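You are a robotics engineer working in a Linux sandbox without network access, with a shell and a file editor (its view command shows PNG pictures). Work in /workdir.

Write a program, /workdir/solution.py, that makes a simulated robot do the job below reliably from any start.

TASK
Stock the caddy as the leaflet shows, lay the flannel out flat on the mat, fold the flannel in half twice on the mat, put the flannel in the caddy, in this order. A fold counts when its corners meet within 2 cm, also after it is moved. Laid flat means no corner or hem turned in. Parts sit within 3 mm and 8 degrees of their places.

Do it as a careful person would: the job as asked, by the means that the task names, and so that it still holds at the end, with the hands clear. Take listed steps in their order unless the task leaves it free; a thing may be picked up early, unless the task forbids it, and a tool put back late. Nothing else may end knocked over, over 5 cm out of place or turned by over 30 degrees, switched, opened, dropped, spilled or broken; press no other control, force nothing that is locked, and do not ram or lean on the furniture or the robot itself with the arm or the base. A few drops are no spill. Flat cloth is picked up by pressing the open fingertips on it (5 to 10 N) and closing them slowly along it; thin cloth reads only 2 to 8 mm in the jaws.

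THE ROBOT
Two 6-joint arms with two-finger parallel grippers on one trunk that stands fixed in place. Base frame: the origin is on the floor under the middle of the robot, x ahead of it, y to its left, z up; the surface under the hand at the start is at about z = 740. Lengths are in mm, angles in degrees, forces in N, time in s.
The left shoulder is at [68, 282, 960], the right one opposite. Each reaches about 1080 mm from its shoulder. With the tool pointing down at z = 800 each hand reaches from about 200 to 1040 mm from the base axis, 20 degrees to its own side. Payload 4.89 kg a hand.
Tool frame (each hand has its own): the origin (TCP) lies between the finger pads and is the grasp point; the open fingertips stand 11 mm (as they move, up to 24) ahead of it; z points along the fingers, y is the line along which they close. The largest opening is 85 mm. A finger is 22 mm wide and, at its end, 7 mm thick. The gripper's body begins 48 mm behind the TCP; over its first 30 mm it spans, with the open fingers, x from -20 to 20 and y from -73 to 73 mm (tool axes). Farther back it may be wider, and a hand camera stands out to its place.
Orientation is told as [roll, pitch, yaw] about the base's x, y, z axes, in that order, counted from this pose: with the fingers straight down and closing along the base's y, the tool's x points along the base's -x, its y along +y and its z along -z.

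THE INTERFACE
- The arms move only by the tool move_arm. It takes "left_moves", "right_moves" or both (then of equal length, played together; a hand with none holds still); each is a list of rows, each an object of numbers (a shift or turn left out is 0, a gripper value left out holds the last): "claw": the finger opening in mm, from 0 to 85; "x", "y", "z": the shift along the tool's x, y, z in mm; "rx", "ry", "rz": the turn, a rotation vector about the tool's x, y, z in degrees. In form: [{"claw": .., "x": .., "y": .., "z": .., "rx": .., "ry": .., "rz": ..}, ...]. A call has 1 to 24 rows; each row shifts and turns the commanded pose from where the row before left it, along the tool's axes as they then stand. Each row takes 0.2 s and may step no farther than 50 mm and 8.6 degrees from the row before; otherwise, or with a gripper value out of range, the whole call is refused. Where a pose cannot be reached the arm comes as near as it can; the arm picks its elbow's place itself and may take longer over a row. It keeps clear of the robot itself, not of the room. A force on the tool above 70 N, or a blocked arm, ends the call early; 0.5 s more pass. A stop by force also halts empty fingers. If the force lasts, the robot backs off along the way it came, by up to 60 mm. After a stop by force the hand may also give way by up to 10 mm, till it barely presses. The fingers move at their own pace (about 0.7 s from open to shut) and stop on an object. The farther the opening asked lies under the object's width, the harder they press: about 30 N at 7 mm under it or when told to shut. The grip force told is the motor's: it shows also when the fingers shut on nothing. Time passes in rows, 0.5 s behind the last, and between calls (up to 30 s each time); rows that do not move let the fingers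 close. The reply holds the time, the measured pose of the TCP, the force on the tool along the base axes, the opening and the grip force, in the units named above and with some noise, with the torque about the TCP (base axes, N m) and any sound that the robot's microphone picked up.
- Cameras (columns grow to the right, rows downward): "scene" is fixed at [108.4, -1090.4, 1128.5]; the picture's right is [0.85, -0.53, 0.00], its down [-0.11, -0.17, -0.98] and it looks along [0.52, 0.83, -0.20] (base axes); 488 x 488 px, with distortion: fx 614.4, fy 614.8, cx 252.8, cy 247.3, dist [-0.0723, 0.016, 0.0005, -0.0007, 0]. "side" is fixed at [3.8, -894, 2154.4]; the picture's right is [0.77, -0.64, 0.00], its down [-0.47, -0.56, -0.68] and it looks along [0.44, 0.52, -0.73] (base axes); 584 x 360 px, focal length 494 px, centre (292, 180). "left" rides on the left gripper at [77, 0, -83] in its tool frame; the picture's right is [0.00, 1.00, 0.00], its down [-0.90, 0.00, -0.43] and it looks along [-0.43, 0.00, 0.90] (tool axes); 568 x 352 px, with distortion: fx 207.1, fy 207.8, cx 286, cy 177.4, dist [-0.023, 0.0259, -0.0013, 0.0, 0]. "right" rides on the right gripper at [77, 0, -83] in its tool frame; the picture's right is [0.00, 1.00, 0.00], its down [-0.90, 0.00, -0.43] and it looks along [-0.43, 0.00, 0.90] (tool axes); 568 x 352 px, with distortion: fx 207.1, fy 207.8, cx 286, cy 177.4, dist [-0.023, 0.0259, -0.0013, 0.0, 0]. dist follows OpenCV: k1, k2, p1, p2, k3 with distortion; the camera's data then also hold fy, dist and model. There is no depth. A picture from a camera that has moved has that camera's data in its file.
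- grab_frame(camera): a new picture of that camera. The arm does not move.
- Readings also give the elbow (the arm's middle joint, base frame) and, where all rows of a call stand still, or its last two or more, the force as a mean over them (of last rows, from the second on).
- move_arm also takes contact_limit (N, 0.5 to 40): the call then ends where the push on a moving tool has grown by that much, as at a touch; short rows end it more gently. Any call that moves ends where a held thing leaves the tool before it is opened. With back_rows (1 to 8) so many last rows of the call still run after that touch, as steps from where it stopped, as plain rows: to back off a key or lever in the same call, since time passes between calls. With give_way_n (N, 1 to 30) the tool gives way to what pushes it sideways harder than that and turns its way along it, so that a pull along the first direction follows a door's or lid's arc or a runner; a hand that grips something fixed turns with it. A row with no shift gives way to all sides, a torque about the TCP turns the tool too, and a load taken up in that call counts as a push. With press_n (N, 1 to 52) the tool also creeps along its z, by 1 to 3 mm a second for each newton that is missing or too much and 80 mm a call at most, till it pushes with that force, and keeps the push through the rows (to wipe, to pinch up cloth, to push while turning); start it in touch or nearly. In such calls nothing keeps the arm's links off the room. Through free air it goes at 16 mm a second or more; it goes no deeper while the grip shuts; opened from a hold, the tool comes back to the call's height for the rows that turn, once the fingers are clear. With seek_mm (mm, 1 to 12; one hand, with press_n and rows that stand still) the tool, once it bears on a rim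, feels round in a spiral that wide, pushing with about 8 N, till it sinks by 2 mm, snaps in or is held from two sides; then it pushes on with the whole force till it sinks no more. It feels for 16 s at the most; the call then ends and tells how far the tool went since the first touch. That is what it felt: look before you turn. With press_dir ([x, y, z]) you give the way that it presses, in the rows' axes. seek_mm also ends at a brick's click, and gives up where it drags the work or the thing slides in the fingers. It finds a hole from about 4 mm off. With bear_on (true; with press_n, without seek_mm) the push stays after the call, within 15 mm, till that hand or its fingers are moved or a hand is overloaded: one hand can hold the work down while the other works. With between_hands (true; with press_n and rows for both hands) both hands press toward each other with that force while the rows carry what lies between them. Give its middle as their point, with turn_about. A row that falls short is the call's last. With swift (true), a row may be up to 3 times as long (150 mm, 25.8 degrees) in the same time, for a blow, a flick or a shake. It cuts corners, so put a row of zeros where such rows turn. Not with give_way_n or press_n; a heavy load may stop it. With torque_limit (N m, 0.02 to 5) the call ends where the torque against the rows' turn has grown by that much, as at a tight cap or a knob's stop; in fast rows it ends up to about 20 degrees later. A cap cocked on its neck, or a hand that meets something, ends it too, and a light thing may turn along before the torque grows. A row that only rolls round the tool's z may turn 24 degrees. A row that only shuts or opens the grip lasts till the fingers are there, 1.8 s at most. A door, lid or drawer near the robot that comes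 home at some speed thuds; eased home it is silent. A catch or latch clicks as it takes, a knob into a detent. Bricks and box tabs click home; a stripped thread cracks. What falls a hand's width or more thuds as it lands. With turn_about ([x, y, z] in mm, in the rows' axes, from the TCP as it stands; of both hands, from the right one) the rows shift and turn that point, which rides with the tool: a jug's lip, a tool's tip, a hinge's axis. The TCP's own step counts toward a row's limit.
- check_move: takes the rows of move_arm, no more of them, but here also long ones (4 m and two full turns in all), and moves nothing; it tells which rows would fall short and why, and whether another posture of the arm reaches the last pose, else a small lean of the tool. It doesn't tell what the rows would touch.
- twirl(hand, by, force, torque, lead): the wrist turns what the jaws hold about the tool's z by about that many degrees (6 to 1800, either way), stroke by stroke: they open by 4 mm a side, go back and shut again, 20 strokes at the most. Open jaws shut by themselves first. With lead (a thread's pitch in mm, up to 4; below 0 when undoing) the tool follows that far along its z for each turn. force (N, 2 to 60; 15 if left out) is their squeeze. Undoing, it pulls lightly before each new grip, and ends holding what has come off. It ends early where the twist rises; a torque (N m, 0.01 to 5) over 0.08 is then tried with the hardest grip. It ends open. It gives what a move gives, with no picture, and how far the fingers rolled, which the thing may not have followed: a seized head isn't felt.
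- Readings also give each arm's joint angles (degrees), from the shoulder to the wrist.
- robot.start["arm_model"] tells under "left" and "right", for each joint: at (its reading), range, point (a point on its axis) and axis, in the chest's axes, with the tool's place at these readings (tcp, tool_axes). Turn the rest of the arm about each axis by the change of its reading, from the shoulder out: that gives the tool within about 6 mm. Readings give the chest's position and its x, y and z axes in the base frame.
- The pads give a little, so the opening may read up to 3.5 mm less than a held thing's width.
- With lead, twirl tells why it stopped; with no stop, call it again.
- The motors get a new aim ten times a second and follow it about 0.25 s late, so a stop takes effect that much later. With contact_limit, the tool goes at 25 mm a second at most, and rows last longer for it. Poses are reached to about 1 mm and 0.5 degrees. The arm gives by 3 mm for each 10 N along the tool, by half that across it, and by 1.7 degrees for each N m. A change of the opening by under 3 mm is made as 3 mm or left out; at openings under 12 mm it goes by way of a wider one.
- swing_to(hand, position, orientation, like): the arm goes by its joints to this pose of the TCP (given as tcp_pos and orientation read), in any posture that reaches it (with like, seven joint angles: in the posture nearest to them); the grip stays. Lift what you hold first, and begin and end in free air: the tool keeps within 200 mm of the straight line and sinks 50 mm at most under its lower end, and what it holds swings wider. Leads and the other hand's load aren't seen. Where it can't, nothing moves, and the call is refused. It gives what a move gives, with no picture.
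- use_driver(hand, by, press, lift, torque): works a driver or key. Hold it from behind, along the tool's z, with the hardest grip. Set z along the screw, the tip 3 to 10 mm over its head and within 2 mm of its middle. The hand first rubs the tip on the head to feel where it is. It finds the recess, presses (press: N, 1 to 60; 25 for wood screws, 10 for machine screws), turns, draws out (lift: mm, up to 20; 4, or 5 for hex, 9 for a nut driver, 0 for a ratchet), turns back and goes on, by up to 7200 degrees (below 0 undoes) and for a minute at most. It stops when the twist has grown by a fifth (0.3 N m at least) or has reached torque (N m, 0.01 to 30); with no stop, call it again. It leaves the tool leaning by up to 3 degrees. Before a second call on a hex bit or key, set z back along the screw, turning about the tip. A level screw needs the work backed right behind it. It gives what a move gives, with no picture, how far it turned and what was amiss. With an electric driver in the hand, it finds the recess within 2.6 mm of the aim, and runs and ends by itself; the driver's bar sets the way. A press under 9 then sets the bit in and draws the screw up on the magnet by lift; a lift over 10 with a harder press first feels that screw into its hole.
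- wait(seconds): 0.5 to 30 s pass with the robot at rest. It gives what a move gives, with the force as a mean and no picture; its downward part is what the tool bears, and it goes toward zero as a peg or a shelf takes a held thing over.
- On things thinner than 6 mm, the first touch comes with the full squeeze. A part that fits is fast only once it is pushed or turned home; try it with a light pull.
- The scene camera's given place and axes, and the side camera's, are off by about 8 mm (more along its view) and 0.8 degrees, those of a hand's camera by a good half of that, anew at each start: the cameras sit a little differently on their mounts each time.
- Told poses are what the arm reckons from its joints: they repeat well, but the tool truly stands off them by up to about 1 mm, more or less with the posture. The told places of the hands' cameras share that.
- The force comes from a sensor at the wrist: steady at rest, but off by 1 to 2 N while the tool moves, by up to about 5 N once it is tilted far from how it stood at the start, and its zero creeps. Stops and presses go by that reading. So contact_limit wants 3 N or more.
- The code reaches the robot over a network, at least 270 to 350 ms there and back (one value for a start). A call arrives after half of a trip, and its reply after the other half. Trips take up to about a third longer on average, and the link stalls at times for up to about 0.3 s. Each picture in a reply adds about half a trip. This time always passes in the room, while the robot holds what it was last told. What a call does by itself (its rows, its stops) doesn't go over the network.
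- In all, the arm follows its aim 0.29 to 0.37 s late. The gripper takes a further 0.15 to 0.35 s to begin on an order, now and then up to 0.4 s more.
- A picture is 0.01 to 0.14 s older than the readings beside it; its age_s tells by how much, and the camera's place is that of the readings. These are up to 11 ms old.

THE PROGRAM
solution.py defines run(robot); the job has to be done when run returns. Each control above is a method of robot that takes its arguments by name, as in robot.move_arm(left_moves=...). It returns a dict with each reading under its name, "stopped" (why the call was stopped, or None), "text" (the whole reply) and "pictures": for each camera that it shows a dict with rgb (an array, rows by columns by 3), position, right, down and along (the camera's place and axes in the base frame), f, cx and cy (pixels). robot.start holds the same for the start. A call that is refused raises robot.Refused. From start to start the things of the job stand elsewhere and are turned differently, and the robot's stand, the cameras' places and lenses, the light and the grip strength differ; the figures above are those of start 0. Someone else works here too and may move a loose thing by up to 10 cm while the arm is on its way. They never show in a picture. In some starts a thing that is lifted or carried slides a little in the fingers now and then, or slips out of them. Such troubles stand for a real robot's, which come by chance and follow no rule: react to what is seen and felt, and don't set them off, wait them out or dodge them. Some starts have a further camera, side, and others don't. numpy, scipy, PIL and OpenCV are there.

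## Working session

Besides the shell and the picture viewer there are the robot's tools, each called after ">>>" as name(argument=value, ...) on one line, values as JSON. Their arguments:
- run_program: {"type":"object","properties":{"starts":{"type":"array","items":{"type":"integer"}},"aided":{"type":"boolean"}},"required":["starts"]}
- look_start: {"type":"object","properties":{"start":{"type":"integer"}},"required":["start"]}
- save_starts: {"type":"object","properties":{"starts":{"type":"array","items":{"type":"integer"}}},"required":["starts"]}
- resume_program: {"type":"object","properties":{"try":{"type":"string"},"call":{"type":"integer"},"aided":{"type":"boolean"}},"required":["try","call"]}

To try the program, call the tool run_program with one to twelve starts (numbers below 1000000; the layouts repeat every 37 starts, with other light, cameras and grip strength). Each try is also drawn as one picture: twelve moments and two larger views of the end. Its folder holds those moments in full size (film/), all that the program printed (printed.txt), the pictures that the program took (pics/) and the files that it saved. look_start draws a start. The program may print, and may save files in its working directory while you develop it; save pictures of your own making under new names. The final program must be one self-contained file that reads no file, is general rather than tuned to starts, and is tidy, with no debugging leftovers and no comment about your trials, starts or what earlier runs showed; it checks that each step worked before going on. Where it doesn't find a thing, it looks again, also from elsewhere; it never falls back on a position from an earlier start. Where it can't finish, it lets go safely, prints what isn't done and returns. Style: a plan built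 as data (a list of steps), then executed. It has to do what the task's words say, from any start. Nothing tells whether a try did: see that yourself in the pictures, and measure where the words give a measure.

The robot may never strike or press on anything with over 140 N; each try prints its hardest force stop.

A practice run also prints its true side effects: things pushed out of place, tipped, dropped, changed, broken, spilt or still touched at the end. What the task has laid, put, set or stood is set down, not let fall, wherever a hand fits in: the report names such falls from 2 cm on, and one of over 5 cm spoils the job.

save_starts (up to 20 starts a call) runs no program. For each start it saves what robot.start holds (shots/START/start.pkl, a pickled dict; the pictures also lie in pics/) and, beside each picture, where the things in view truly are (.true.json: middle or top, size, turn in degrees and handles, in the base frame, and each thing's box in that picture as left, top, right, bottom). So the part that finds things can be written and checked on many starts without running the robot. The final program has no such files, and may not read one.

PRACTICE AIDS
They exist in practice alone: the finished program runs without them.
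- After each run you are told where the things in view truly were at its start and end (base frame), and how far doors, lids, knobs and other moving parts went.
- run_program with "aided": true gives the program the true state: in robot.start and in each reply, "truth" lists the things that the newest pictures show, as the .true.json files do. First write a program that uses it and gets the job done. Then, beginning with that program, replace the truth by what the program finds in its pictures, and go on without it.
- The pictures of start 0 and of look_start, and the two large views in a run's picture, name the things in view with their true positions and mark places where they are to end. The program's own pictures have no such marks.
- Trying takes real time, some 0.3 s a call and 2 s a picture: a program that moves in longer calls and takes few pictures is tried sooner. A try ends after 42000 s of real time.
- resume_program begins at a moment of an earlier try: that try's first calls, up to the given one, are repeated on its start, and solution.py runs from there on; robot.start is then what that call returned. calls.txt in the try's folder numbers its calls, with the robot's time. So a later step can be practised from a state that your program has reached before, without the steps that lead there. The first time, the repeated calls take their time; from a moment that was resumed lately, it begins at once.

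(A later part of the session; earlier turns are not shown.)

View /workdir/v/a.png

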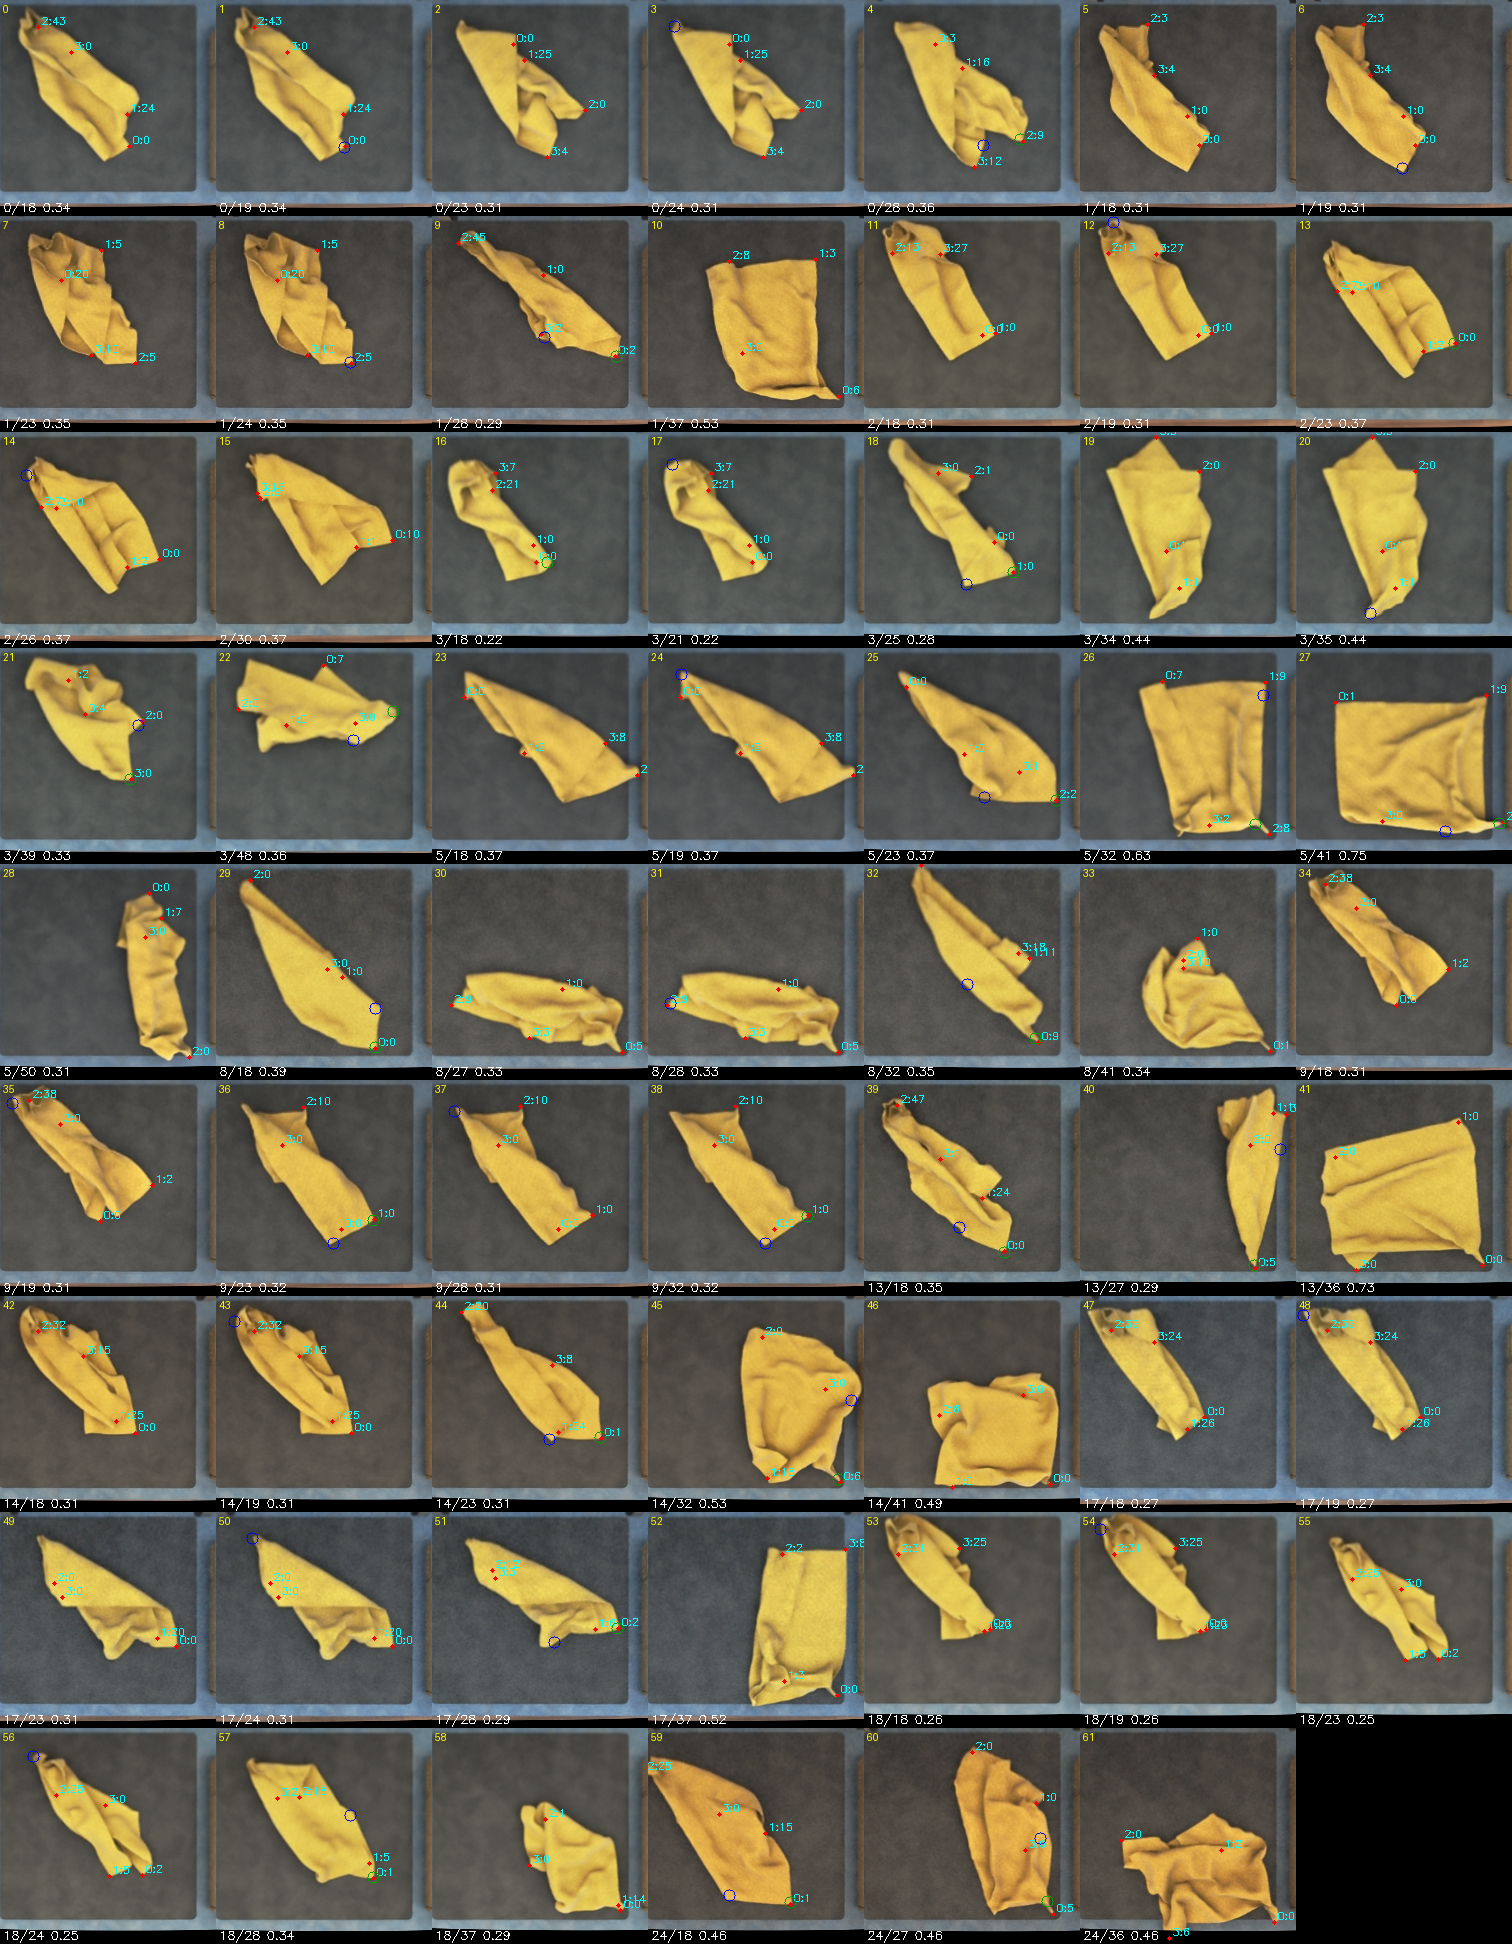

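```bash
cd /workdir && wc -l src/*.py dev/*.txt && cat src/a_core.py
```

```text
  341 src/a_core.py
  151 src/b_fit.py
   78 src/c_see.py
  306 src/d_bench.py
  321 src/e_stock.py
  258 src/f_fold.py
   88 dev/c_see_v1.txt
  291 dev/f_fold_v1.txt
    0 dev/log.txt
 1834 total
"""Stock the polishing caddy, then spread the flannel, fold it twice and put it in the caddy.

Lengths are in mm, angles in degrees, places in the base frame. A hand's pose is the vector
[x, y, z, lean_x, lean_y, yaw]: the tool is turned by yaw about the vertical and then leant, so
that the fingers point toward (lean_x, lean_y) by as many degrees as that vector is long.
"""
import itertools
from functools import cached_property, lru_cache
from typing import NamedTuple
import pickle, time  #D

import cv2
import numpy as np
from scipy import ndimage, optimize
from scipy.spatial.transform import Rotation

HANDS = ("left", "right")
UP = np.array([0.0, 0.0, 1.0])
TOOL_DOWN = np.diag([-1.0, 1.0, -1.0])
PAD_WIDTH = 22.0
_LOG = open("log.txt", "w")  #D
_PICS = []  #D
np.set_printoptions(precision=1, suppress=True, linewidth=200)  #D
def log(*a):  #D
    print(*[round(float(x), 2) if isinstance(x, (float, np.floating)) else x for x in a], file=_LOG); _LOG.flush()  #D


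class Mishap(Exception):
    """A thing is not where it was thought to be; a new look and a new try may help."""


class Failed(Exception):
    """A step could not be done."""


# ---------------------------------------------------------------- geometry

def heading(angle):
    return np.array([np.cos(np.radians(angle)), np.sin(np.radians(angle))])


def bearing(vector):
    return float(np.degrees(np.arctan2(vector[1], vector[0])))


def wrap(angle, period=360.0):
    return (angle + period / 2) % period - period / 2


def norm(vector):
    return np.linalg.norm(vector, axis=-1)


def unit(vector):
    return np.asarray(vector, float) / max(norm(vector), 1e-9)


def across(vector):
    """The plane vector turned a quarter turn to the left."""
    return np.array([-vector[1], vector[0]])


def at_height(point, z):
    return np.array([point[0], point[1], z], float)


def pose(point, yaw=0.0, lean=(0.0, 0.0)):
    return np.array([*point[:3], *lean, yaw], float)


def shifted(q, offset):
    return q + np.array([*offset, 0.0, 0.0, 0.0])


def at_least(q, z):
    return shifted(q, max(0.0, z - q[2]) * UP)


def lean_matrix(lean):
    return Rotation.from_rotvec([lean[1], -lean[0], 0.0], degrees=True).as_matrix()


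def tool_axes(q):
    return lean_matrix(q[3:5]) @ turn_matrix("z", q[5]) @ TOOL_DOWN


def downward(q):
    """The downward direction in the tool's axes."""
    return (-tool_axes(q)[2]).tolist()


def turn_matrix(axis, angle):
    return Rotation.from_euler(axis, angle, degrees=True).as_matrix()


def frame(point, axes=np.eye(3)):
    return np.block([[axes, np.array(point, float)[:, None]], [np.zeros((1, 3)), np.ones((1, 1))]])


def level_frame(place, z=0.0):
    """The frame at a place [x, y, yaw] of the table."""
    return frame(at_height(place, z), turn_matrix("z", place[2]))


def carried(matrix, points):
    return np.asarray(points, float) @ matrix[:3, :3].T + matrix[:3, 3]


def pose_of(tool):
    """The pose of a hand whose tool has this frame."""
    lean = unit(tool[:2, 2]) * np.degrees(np.arccos(np.clip(-tool[2, 2], -1, 1)))
    return pose(tool[:3, 3], bearing((lean_matrix(lean).T @ tool[:3, :3] @ TOOL_DOWN)[:, 0]), lean)


def tip_ahead(opening):
    """How far the fingertips stand ahead of the TCP; the linkage swings them forward as they shut."""
    return np.sqrt(57.15 ** 2 - (opening / 2 - 5.1) ** 2) - 32.8


# ---------------------------------------------------------------- the arms

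SIDE = {"left": 1.0, "right": -1.0}
UPPER_ARM, FOREARM, WRIST_SIDE, WRIST_AHEAD, WRIST_TO_TCP = 425.0, 392.0, 134.0, 100.0, 242.0


def shoulder(hand):
    return np.array([60.0, 420.0 * SIDE[hand], 960.0])


class Posture:
    """Where the joints of an arm lie for a pose of its hand."""

    def __init__(self, hand, q):
        axes, base, side = tool_axes(q), shoulder(hand), SIDE[hand]
        self.wrist = q[:3] - WRIST_TO_TCP * axes[:, 2]
        flat = (self.wrist - base)[:2]
        self.azimuth = bearing(flat) + side * np.degrees(np.arcsin(min(1.0, WRIST_SIDE / norm(flat))))
        ahead, normal = at_height(heading(self.azimuth), 0), at_height(heading(self.azimuth + 90), 0)
        link = np.cross(axes[:, 2], normal)
        self.regular = norm(link)
        link = unit(link)
        self.inner_wrist = self.wrist - WRIST_AHEAD * link
        self.forearm_end = self.inner_wrist + side * WRIST_SIDE * normal
        out, rise = (self.forearm_end - base) @ ahead, self.forearm_end[2] - base[2]
        span = np.hypot(out, rise)
        self.spare = min(UPPER_ARM + FOREARM - span, span - 200.0)
        cosine = (UPPER_ARM ** 2 + span ** 2 - FOREARM ** 2) / (2 * UPPER_ARM * span)
        lift = np.arctan2(rise, out) + np.arccos(np.clip(cosine, -1, 1))
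        self.elbow = base + UPPER_ARM * (np.cos(lift) * ahead + np.sin(lift) * UP)
        self.roll = np.degrees(np.arctan2(np.cross(-link, axes[:, 0]) @ axes[:, 2], -link @ axes[:, 0]))
        self.roll += 360 * np.round((self.azimuth - q[5] - self.roll) / 360)

    def underside(self):
        """Points under the wrist's joints."""
        disc = np.insert(45 * heading(np.arange(0, 360, 45)).T, 2, -62, axis=1)
        return np.vstack([joint + disc for joint in (self.wrist, self.inner_wrist, self.forearm_end)])

    def fine(self, spare=10.0):
        return self.spare >= spare and abs(self.roll) <= 170 and self.regular > 0.3


def leant_to_reach(hand, point, yaw, ahead=0.0, toward=None, least=0.0):
    """The pose with this point so far ahead of the TCP, and with the smallest lean that the arm reaches.

    It leans away from the shoulder, or else along the bearing toward."""
    if toward is None:
        toward = bearing(point - shoulder(hand))
    for tilt in np.arange(least, 75.0, 2.0):
        q = pose(point, yaw, tilt * heading(toward))
        q = shifted(q, -ahead * tool_axes(q)[:, 2])
        if Posture(hand, q).spare >= 10:
            break
    return q


# ---------------------------------------------------------------- pictures

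class View:
    """A picture of a hand's camera, with the camera's frame and lens and with the frame and opening of the hand."""

    def __init__(self, data, hand, tool, opening):
        self.rgb, self.hand, self.tool, self.opening = data["rgb"].astype(np.float32), hand, tool, opening
        self.told = frame(data["position"], Rotation.from_matrix(np.column_stack([data["right"], data["down"], data["along"]])).as_matrix())
        self.lens = np.array([[data["f"], 0, data["cx"]], [0, data.get("fy", data["f"]), data["cy"]], [0, 0, 1]], float)
        self.dist = np.array(data.get("dist", np.zeros(5)), float)
        self.mount(np.zeros(6))

    @cached_property
    def tones(self):
        """For each pixel: log red over green, log blue over green, and log green."""
        red, green, blue = np.moveaxis(np.log(cv2.GaussianBlur(self.rgb, (0, 0), 0.6) + 2), -1, 0)
        return np.stack([red - green, blue - green, green], -1)

    def mount(self, error):
        """Correct the told place by the shift and the turn with which the camera sits on its mount."""
        self.position = carried(self.told, error[:3])
        self.axes = self.told[:3, :3] @ Rotation.from_rotvec(error[3:], degrees=True).as_matrix()

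    def shows(self, points):
        """Which of the points lie within the picture and not behind the fingers."""
        pixels = self.project(points)
        inside = (pixels > 4).all(-1) & (pixels < np.array(self.rgb.shape[1::-1]) - 5).all(-1)
        eye, ray = (self.position - self.tool[:3, 3]) @ self.tool[:3, :3], (np.asarray(points, float) - self.position) @ self.tool[:3, :3]
        _, y, z = np.moveaxis(eye + ray * (eye[0] - PAD_WIDTH / 2) / np.maximum(-ray[..., :1], 1e-6), -1, 0)
        behind = tip_ahead(self.opening) + 4 - z
        between = (np.abs(y) < 0.85 * self.opening / 2 - 3) & (z > -35)
        return inside & ((behind < 0) | between | (np.abs(y) > self.opening / 2 + 14 + behind))

    def project(self, points):
        """Pixels of the points; far outside the picture for those that the camera cannot see."""
        local = (np.asarray(points, float) - self.position) @ self.axes
        depth = np.maximum(local[..., 2], 1e-3)
        x, y = local[..., 0] / depth, local[..., 1] / depth
        r2 = np.minimum(x * x + y * y, 4.0)
        k1, k2, p1, p2, k3 = self.dist
        gain = 1 + r2 * (k1 + r2 * (k2 + r2 * k3))
        u = x * gain + 2 * p1 * x * y + p2 * (r2 + 2 * x * x)
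        v = y * gain + p1 * (r2 + 2 * y * y) + 2 * p2 * x * y
        pixels = np.stack([u, v], -1) * self.lens.diagonal()[:2] + self.lens[:2, 2]
        return np.where(r2[..., None] < 4.0, pixels, -1000.0)

    def rays(self, pixels):
        pixels = np.asarray(pixels, float)
        ideal = cv2.undistortPoints(pixels.reshape(-1, 1, 2), self.lens, self.dist).reshape(-1, 2)
        rays = np.column_stack([ideal, np.ones(len(ideal))]) @ self.axes.T
        return (rays / norm(rays)[:, None]).reshape(*pixels.shape[:-1], 3)

    def on_plane(self, pixels, point, normal=UP):
        rays = self.rays(pixels)
        return self.position + rays * (((point - self.position) @ normal) / (rays @ normal))[..., None]

    def sample(self, image, points, outside=0.0):
        """The image's values at the pixels where a two-dimensional array of points appears."""
        pixels = self.project(points).astype(np.float32)
        return cv2.remap(image.astype(np.float32), pixels[..., 0], pixels[..., 1], cv2.INTER_LINEAR,
                         borderMode=cv2.BORDER_CONSTANT, borderValue=(outside,) * 3)

    def edge_strength(self, lines):
        """How fast the colour changes along these lines of pixels; changes of shade count less."""
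        slope = slopes(self.rgb, lines)
        return norm(slope - 0.6 * slope.mean(axis=-1, keepdims=True))


def slopes(image, lines):
    return ndimage.gaussian_filter1d(cv2.remap(image, lines[..., 0], lines[..., 1], cv2.INTER_CUBIC), 1.5, axis=1, order=1, mode="nearest")


def triangulate(eyes, points):
    """The place where the lines from the eyes through the points meet, and the widest miss."""
    rejections = [np.eye(3) - np.outer(d, d) for d in (unit(point - eye) for eye, point in zip(eyes, points))]
    place = np.linalg.solve(sum(rejections), sum(r @ eye for r, eye in zip(rejections, eyes)))
    return place, max(norm(r @ (place - eye)) for r, eye in zip(rejections, eyes))


# ---------------------------------------------------------------- the robot

class Rig:
    """The robot, driven by poses in the base frame."""

    def __init__(self, robot):
        self.robot = robot
        self.reading = robot.start
        self.aim = {hand: self.pose(hand) for hand in HANDS}
        self.mounts = {hand: np.zeros(6) for hand in HANDS}
        self.eyes = {}

    def tool(self, hand):
        axes = Rotation.from_euler("xyz", self.reading[hand + "_orientation"], degrees=True).as_matrix() @ TOOL_DOWN
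        return frame(self.reading[hand + "_tcp_pos"], axes)

    def pose(self, hand, tool=None):
        q = pose_of(self.tool(hand) if tool is None else tool)
        roll = -SIDE[hand] * self.reading[hand + "_joint angles"][6]
        q[5] += 360 * np.round((Posture(hand, q).roll - roll) / 360)
        return q

    def opening(self, hand):
        return self.reading[hand + "_opening"]

    def force(self, hand):
        return np.array(self.reading[hand + "_ft_force"], float)

    def send(self, rows, **options):
        """One call of move_arm; returns why it was stopped, or None."""
        t0 = time.time()  #D
        self.reading = self.robot.move_arm(**{hand + "_moves": moves for hand, moves in rows.items()}, **options)
        log("   t", self.reading["t"], "w", round(time.time() - t0), "n", len(list(rows.values())[0]), options or "", (self.reading["stopped"] or "")[:150], *[f"{h[0].upper()} {self.pose(h)} F{self.force(h)} o{self.opening(h)} g{self.reading[h + '_grasp_force']}" for h in rows])  #D
        return self.reading["stopped"]

    def move(self, paths, step=45.0, turn=8.4, claw=None, **options):
        """Lead the hands together through their lists of poses; returns why they were stopped, or None."""
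        paths = {hand: np.vstack([self.aim[hand], path]) for hand, path in paths.items()}
        legs = np.array([np.diff(path, axis=0) for path in paths.values()])
        turn /= 1 + max(norm(path[:, 3:5]).max() for path in paths.values()) / 200
        counts = np.maximum(norm(legs[..., :3]) / step, norm(legs[..., 3:]) / turn).max(axis=0)
        counts = np.maximum(np.ceil(counts - 1e-6), 1).astype(int)
        marks = np.concatenate([[0]] + [leg + np.arange(1, n + 1) / n for leg, n in enumerate(counts)])
        rows = {}
        for hand, path in paths.items():
            poses = np.column_stack([np.interp(marks, np.arange(len(path)), column) for column in path.T])
            rows[hand] = [row_between(a, b) for a, b in zip(poses, poses[1:])]
            if claw and hand in claw:
                rows[hand][0]["claw"] = float(claw[hand])
        calls = int(np.ceil((len(marks) - 1) / 24))
        size = int(np.ceil((len(marks) - 1) / calls))
        for first in range(0, len(marks) - 1, size):
            stopped = self.send({hand: moves[first:first + size] for hand, moves in rows.items()}, **options)
            if stopped:
                break
        for hand, path in paths.items():
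            now = self.pose(hand)
            astray = norm((now - path[-1])[:3]) > 5 or norm((now - path[-1])[3:]) > 2
            if astray and not stopped: log("   ASTRAY", hand, path[-1], [l for l in self.reading["text"].split("\n") if ":" not in l[:25]])  #D
            self.aim[hand] = now if stopped or astray or "press_n" in options else path[-1]
        return stopped

    def grip(self, openings, **options):
        """Take the jaws through their lists of openings while the arms stand still."""
        stopped = self.send({hand: [{"claw": float(w)} for w in widths] for hand, widths in openings.items()}, **options)
        if stopped or options:
            self.aim.update({hand: self.pose(hand) for hand in openings})
        return stopped

    def look(self, camera):
        reply = self.robot.grab_frame(camera=camera)
        hand = camera if camera in HANDS else "left"
        view = View(reply["pictures"][camera], hand, self.tool(hand), self.opening(hand))
        view.mount(self.mounts.get(camera, np.zeros(6)))
        if camera in self.eyes:
            view.tool = view.told @ np.linalg.inv(self.eyes[hand])
            self.aim[hand] = self.pose(hand, view.tool)
        view.index = len(_PICS); _PICS.append(dict(reply["pictures"][camera], cam=camera, mount=self.mounts.get(camera), tool=view.tool, truth=reply.get("truth"), reading={k: v for k, v in self.reading.items() if k.startswith(HANDS) or k == "t"}))  #D
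        fl = [t for t in reply.get("truth") or [] if t["name"] == "flannel"]  #D
        log("   pic", view.index, camera, *([np.array(fl[0]["own_corners"]).astype(int).tolist(), fl[0]["top_z"], fl[0]["lies_open"]] if fl else []))  #D
        return view


def row_between(a, b):
    axes = tool_axes(a)
    turn = Rotation.from_matrix(axes.T @ tool_axes(b)).as_rotvec(degrees=True)
    return dict(zip(("x", "y", "z", "rx", "ry", "rz"), map(float, [*axes.T @ (b - a)[:3], *turn])))
```

```bash
cd /workdir && cat src/c_see.py src/f_fold.py dev/exp7.py
```

```text
# ---------------------------------------------------------------- seeing the flannel

CLOTH, LAYER = 300.0, 3.0


def cloth_mask(view):
    """The pixels that show the yellow flannel."""
    rgb = cv2.GaussianBlur(view.rgb, (0, 0), 0.7)
    red, green, blue = np.moveaxis(np.log(rgb + 4), -1, 0)
    amount = (rgb[..., 0] + rgb[..., 1]) / 2 - rgb[..., 2]
    mask = ((green - blue) - 0.6 * np.abs(red - green) > 0.38) & (amount > 12)
    inner = ndimage.binary_erosion(mask, iterations=2)
    return inner | (mask & (amount > 0.45 * ndimage.maximum_filter(amount, 5)))


def outline_in(view, middle, half):
    """The flannel's outline on the level plane through middle, as plane points that run anticlockwise."""
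    points = grid(middle, (half, half), 1.0, middle[2])
    patch = ndimage.binary_opening(view.sample(cloth_mask(view), points) > 0.5)
    contours = cv2.findContours(patch.astype(np.uint8), cv2.RETR_EXTERNAL, cv2.CHAIN_APPROX_NONE)[0]
    best = max(contours, key=cv2.contourArea, default=None)
    if best is None or cv2.contourArea(best) < 600:
        raise Mishap
    return points[best[:, 0, 1], best[:, 0, 0], :2]


def extreme(points, angle, band=1.5):
    reach = points @ heading(angle)
    return points[reach > reach.max() - band].mean(axis=0)


def area(outline):
    return cv2.contourArea(outline.astype(np.float32))


def walk(outline, start, sense):
    """The outline's points from start on, anticlockwise (sense 1) or clockwise (sense -1)."""
    return outline[(norm(outline - start).argmin() + sense * np.arange(len(outline))) % len(outline)]


class Tip(NamedTuple):
    """A point of the flannel's outline, and the direction from there into the cloth."""
    point: np.ndarray
    inward: float

    def refound(self, outline, reach=35.0, bias=0.0):
        """The same tip on this outline."""
        near = outline[norm(outline - self.point) < reach]
        if len(near) < 20:
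            raise Mishap
        return self._replace(point=extreme(near, self.inward + 180 + bias))


def tip_at(outline, point):
    """The tip at this point of the outline, and its angle."""
    right, left = (bearing(walk(outline, point, sense)[32] - walk(outline, point, sense)[6]) for sense in (1, -1))
    angle = (left - right) % 360
    return Tip(point, wrap(right + angle / 2)), angle


def hem_end(outline, start, sense):
    """Where the straight stretch of the outline that begins at start comes to an end."""
    path = walk(outline, start, sense)
    for count in range(50, len(path), 3):
        chord = path[count] - path[8]
        sag = np.abs((path[8:count] - path[8]) @ across(unit(chord)))
        if sag.max() > 6 + 0.04 * norm(chord):
            return path[8 + sag.argmax()]
    raise Mishap


def squareness(outline, yaw):
    """The corners of an outline that lies about square to the yaw, the lengths between them, and how far it strays from those lines."""
    corners = np.array([extreme(outline, yaw + angle) for angle in (225, 315, 45, 135)])
    strays = [abs(cv2.pointPolygonTest(corners.astype(np.float32), (float(x), float(y)), True)) for x, y in outline[::3]]
    return corners, norm(corners - np.roll(corners, -1, axis=0)), max(strays)


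# ---------------------------------------------------------------- handling the flannel

FINGERTIPS = tip_ahead(0.0)
STRADDLE, BITE, PINCH_FORCE = 50.0, 18.0, 5.0
HOME = (30.0 - MAT_SIZE[0] / 2, 30.0 - MAT_SIZE[1] / 2)
HANG, FULL_REACH, STIFFNESS = 287.0, 1085.0, 0.75
CLEAR = pose((600, -120, 950), 20)


class Hem(NamedTuple):
    """One of the two hems that run from the mat's near right corner: its direction, the direction into the cloth, its sense."""
    along: float
    inward: float
    sense: int

    @property
    def other(self):
        return Hem(self.inward, self.along, -self.sense)

    @property
    def far_inward(self):
        """The direction into the cloth from the corner at its other end."""
        return self.inward + 45 * self.sense


NEAR_HEM = Hem(90.0, 0.0, -1)
RIGHT_HEM = NEAR_HEM.other


def held_at(hand, point, yaw, least=0.0):
    return leant_to_reach(hand, np.asarray(point, float), yaw, FINGERTIPS, least=least)


class Folder:
    """Spreads the flannel, folds it and puts it away."""

    def __init__(self, rig, bench):
        self.rig, self.bench = rig, bench

    def on_mat(self, spot, rise=0.0):
        return at_height(placed(spot, self.bench.mat), MAT_TOP + rise)

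    def fingertips(self, hand):
        q = self.rig.aim[hand]
        return q[:3] + FINGERTIPS * tool_axes(q)[:, 2]

    def outline(self, hand, spot, half):
        return outline_in(self.rig.look(hand), at_height(spot, MAT_TOP + LAYER), half)

    def overview(self):
        """The flannel's outline, seen from high above the mat."""
        rig = self.rig
        goals = {"left": leant_to_reach("left", self.on_mat((-25, -15), 345), 0.0), "right": CLEAR}
        rig.move({hand: [at_least(rig.aim[hand], 880), goals[hand]] for hand in HANDS}, claw=dict.fromkeys(HANDS, 85))
        log("OVERVIEW")  #D
        return self.outline("left", self.bench.mat, 300)

    def carry(self, paths, **options):
        """Move the hands, and make sure that they still hold the flannel."""
        stopped = self.rig.move(paths, **options)
        if min(self.rig.opening(hand) for hand in paths) < 0.6:
            log("LOST", stopped)  #D
            raise Mishap

    def let_go(self, hands):
        rig = self.rig
        rig.grip({hand: [STRADDLE] for hand in hands})
        rig.move({hand: [shifted(rig.aim[hand], 70 * UP)] for hand in hands}, step=35)

    def pinch(self, hand, tip, yaw, bias=0.0, bite=BITE):
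        """Look closely at the tip, set a fingertip on either side of it and pinch it up; returns the tip as it was seen."""
        rig = self.rig
        toward = tip.inward + 180 * (heading(tip.inward) @ (tip.point - shoulder(hand)[:2]) < 0)

        def over(rise):
            point = at_height(tip.point + bite * heading(tip.inward), MAT_TOP + 4)
            return shifted(leant_to_reach(hand, point, yaw, tip_ahead(STRADDLE), toward), rise * UP)

        rig.move({hand: [at_least(over(0), 900), over(65)]}, claw={hand: 85})
        old = tip  #D
        tip = tip.refound(self.outline(hand, tip.point, 90), bias=bias)
        log("PINCH", hand, old.point, tip.point, tip.inward, norm(over(0)[3:5]))  #D
        rig.move({hand: [over(rise) for rise in (55, 45, 30, 15, 0)]}, claw={hand: STRADDLE})
        rig.grip({hand: STRADDLE * np.array([1, 1, 1, 0.6, 0.3, 0, 0])}, press_n=PINCH_FORCE, press_dir=downward(over(0)))
        rig.look(hand)  #D
        self.carry({hand: [shifted(rig.aim[hand], 12 * UP)]})
        return tip

    def take_hem(self, hem, corner, end):
        """Pinch the corner with the right hand and the hem's end with the left; returns the span between them."""
        rig, length = self.rig, norm(end - corner.point)
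        along = bearing(end - corner.point)
        self.pinch("right", corner, corner.inward)
        self.carry({"right": [held_at("right", self.fingertips("right") + at_height(8 * heading(along), 5), corner.inward, self.room(hem, length))]})
        inward = wrap(along + 135 * hem.sense - hem.far_inward) + hem.far_inward
        self.pinch("left", Tip(end, inward), inward, bias=-15 * hem.sense)
        return norm(self.fingertips("left") - self.fingertips("right"))

    def room(self, hem, span):
        """How far the right hand leans back to make room for the left."""
        return 0.0 if span > 200 else 36.0 if hem == RIGHT_HEM else 22.0

    def holding(self, hem, span, ahead, rise, leans=None):
        """The poses in which the hands hold the hem, so far ahead of its place at the mat's edge."""
        spot, yaw = HOME + ahead * heading(hem.inward), self.bench.mat[2]
        leans = leans or {"left": 0.0, "right": self.room(hem, span)}
        return {"left": held_at("left", self.on_mat(spot + span * heading(hem.along), rise), yaw + hem.far_inward, leans["left"]),
                "right": held_at("right", self.on_mat(spot, rise), yaw + 45, leans["right"])}

    def follow(self, stations, **options):
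        self.carry({hand: [poses[hand] for poses in stations] for hand in HANDS}, **options)

    def stretch(self, hem, poses, span):
        """Widen the span until the hem is just taut; poses(span) tells where the hands are."""
        rig, along, pulls = self.rig, at_height(heading(self.bench.mat[2] + hem.along), 0), []
        for span in np.arange(span, max(span + 1, min(span + 70, 310)), 6.0):
            self.follow([poses(span)] * 3)
            pulls.append((rig.force("right") - rig.force("left")) @ along / 2)
            if pulls[-1] - pulls[0] > 1.0:
                break
        log("STRETCH", span, np.round(np.array(pulls) - pulls[0], 1).tolist())  #D
        return span - max(pulls[-1] - pulls[0] - 0.8, 0) / STIFFNESS

    # -- spreading

    def draw_out(self, outline):
        """Lift the flannel by its farthest tip and draw it across the mat, so that its lowest corner lies by the right hand."""
        rig, middle = self.rig, outline.mean(axis=0)
        point = outline[norm(outline - middle).argmax()]
        tip = Tip(point, bearing(outline[norm(outline - point) < 40].mean(axis=0) - point))
        self.pinch("left", tip, wrap(tip.inward, 180))
        yaw = rig.aim["left"][5]

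        def along_diagonal(ahead, rise):
            return held_at("left", self.on_mat(HOME + ahead * heading(45), rise), yaw)

        self.carry({"left": [shifted(rig.aim["left"], 150 * UP)] + [along_diagonal(-45, 440)] * 6}, step=40)
        rig.look("scene")  #D
        self.carry({"left": [along_diagonal(15, 385), along_diagonal(250, 190), along_diagonal(395, 25)]}, step=35)
        self.let_go(["left"])

    def lay(self, hem, span):
        """Lift the held hem, pull it taut, swing the flannel out over the mat and draw it back down."""
        start = HANG + 15
        while norm((self.on_mat(HOME + start * heading(hem.inward)) - shoulder("right"))[:2]) > FULL_REACH:
            start -= 2
        height = HANG + 25 + max(0.0, 260 - span) / 3
        leans = {hand: norm(q[3:5]) for hand, q in self.holding(hem, max(span, 260.0 * (span > 200)), start, height).items()}

        def ready(width):
            return self.holding(hem, width, start - 98, height, leans)

        self.follow([self.holding(hem, span - 10, 50, 150), ready(span - 10)], step=35)
        span = self.stretch(hem, ready, span - 10)
        self.rig.look("scene")  #D
        if span < 240:  #D
            self.follow([self.holding(hem, span - 6, start - 98, height + z, leans) for z in (90, 0, 90, 0, 0, 0, 0, 0)], step=100, swift=True)  #D
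            self.rig.look("scene")  #D
        log("LAY", hem.along, span, start, leans)  #D
        self.follow([ready(span)] * 3 + [self.holding(hem, span, start, height, leans), self.holding(hem, span, start - 8, height - 46, leans),
                                         self.holding(hem, span, start - 110, 175, {hand: 0.6 * lean for hand, lean in leans.items()}),
                                         self.holding(hem, span, 45, 45), self.holding(hem, span, 0, 8)], step=49.5)
        for hand in HANDS: self.rig.look(hand)  #D
        self.let_go(HANDS)

    def corner_at_home(self, outline):
        corner, angle = tip_at(outline, extreme(outline, self.bench.mat[2] + 225))
        log("CORNER", corner.point, corner.inward, angle, norm(corner.point - shoulder("right")[:2]))  #D
        if norm(corner.point - shoulder("right")[:2]) > 935 or abs(wrap(corner.inward - 45)) > 50:
            raise Mishap
        return corner

    def is_flat(self, outline):
        corners, sides, stray = squareness(outline, self.bench.mat[2])
        log("FLAT?", area(outline) / CLOTH ** 2, sides, stray)  #D
        return np.abs(sides - CLOTH).max() < 18 and stray < 16

    def spread(self):
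        self.draw_out(self.overview())
        outline = self.overview()
        corner = self.corner_at_home(outline)
        hem = max((NEAR_HEM, RIGHT_HEM), key=lambda hem: norm(hem_end(outline, corner.point, hem.sense) - corner.point))
        log("HEMS", [round(norm(hem_end(outline, corner.point, sense) - corner.point)) for sense in (-1, 1)])  #D
        for _ in range(3):
            end = hem_end(outline, corner.point, hem.sense)
            log("END", hem.along, end, norm(end - corner.point))  #D
            if not 70 < norm(end - corner.point) < 335:
                raise Mishap
            self.lay(hem, self.take_hem(hem, corner, end))
            outline = self.overview()
            if self.is_flat(outline):
                return outline
            corner, hem = self.corner_at_home(outline), hem.other
        raise Mishap

    def smooth(self, tips):
        """Press down the ridges that pinching has left behind these tips, one for each hand."""
        rig = self.rig
        for hand, tip in tips.items():
            for inside in (36.0, 16.0):
                q = held_at(hand, at_height(tip.point + inside * heading(tip.inward), MAT_TOP), tip.inward)
                rig.move({hand: [at_least(rig.aim[hand], 810), shifted(q, 45 * UP), shifted(q, 14 * UP)]}, step=30, claw={hand: 0})
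                rig.move({hand: [q]}, contact_limit=4.0)
            rig.move({hand: [shifted(q, 65 * UP)] * 4}, claw={hand: 85})
            rig.look(hand)  #D

    # -- folding

    def fold(self, hem, outline):
        """Lift the flannel by the hem, lay its lower half down backward and bring the upper half back over it."""
        rig, yaw = self.rig, self.bench.mat[2]
        corners = squareness(outline, yaw)[0]
        span = self.take_hem(hem, Tip(corners[0], yaw + 45), corners[hem.sense])
        width = norm(corners[hem.sense] - corners[0])

        def ready(span):
            return self.holding(hem, span, -35, HANG + 25)

        self.follow([self.holding(hem, span - 6, 15, 150), ready(span - 6)], step=30)
        span = self.stretch(hem, ready, span - 6)
        rig.look("scene")  #D
        self.follow([self.holding(hem, span, ahead, rise) for ahead, rise in ((-35, HANG + 10), (25, HANG - 30), (135, 165), (70, 115), (45, 75))], step=25)
        guesses = {"right": Tip(self.on_mat(np.subtract(HOME, 13))[:2], yaw + 45),
                   "left": Tip(self.on_mat(np.subtract(HOME, 13) + width * heading(hem.along))[:2], yaw + hem.far_inward)}
        goals = {hand: tip.refound(self.outline(hand, tip.point, 110), 60) for hand, tip in guesses.items()}
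        log("GOALS", *[goals[hand].point for hand in HANDS], *[goals[hand].point - guesses[hand].point for hand in HANDS], span, width)  #D
        along = bearing(goals["left"].point - goals["right"].point)
        middle, turn = (goals["left"].point + goals["right"].point) / 2, wrap(along - hem.along)

        def landing(ahead, rise):
            centre = middle + (13 + ahead) * heading(turn + hem.inward)
            return {"left": held_at("left", at_height(centre + span / 2 * heading(along), MAT_TOP + rise), turn + hem.far_inward),
                    "right": held_at("right", at_height(centre - span / 2 * heading(along), MAT_TOP + rise), turn + 45, self.room(hem, span))}

        self.follow([landing(20, 45), landing(0, 12)], step=15)
        for hand in HANDS: rig.look(hand)  #D
        self.let_go(HANDS)
        outline = self.overview()
        log("FOLDED", *squareness(outline, yaw))  #D
        return outline

    def stow(self, outline):
        rig, bench = self.rig, self.bench
        corner = Tip(squareness(outline, bench.mat[2])[0][0], bench.mat[2] + 45)
        self.pinch("right", corner, corner.inward, bite=26.0)

        def over_tray(ahead, rise):
            return held_at("right", at_height(bench.in_caddy(TRAY_MIDDLE + ahead * heading(45)), TRAY_FLOOR + rise), bench.caddy[2] + 45)

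        self.carry({"right": [shifted(rig.aim["right"], (25, 25, 100)), shifted(rig.aim["right"], (35, 35, 240))] + [over_tray(110, 250)] * 4}, step=25)
        rig.look("scene")  #D
        self.carry({"right": [over_tray(110, 190), over_tray(40, 130), over_tray(-45, 55), over_tray(-80, 12)]}, step=20)
        self.let_go(["right"])
        rig.move({"right": [pose(at_height(bench.in_caddy(TRAY_MIDDLE), 950))]}, claw={"right": 85})
        log("STOWED")  #D
        rig.look("right")


def where():
    import traceback
    log("MISHAP", " < ".join(f"{f.name}:{f.lineno}" for f in traceback.extract_tb(__import__("sys").exc_info()[2])))


def run(robot):
    rig, bench = Rig(robot), Bench()
    stocker, folder = Stocker(rig, bench), Folder(rig, bench)
    bench.search = lambda *a: None
    try:
        stocker.survey()
        for attempt in range(3):
            try:
                outline = folder.spread()
                break
            except Mishap:
                where()
                if rig.reading["t"] > 170:
                    return
                folder.let_go(HANDS)
        else:
            return
        if rig.reading["t"] < 230:
            yaw = bench.mat[2]
            c = squareness(outline, yaw)[0]
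            folder.smooth({"right": Tip(c[0], yaw + 45)})
            outline = folder.fold(RIGHT_HEM, folder.overview())
            outline = folder.fold(NEAR_HEM, outline)
            folder.stow(outline)
    except Mishap:
        where()
        rig.look("scene")
    finally:
        pickle.dump(_PICS, open("pics.pkl", "wb"))
```

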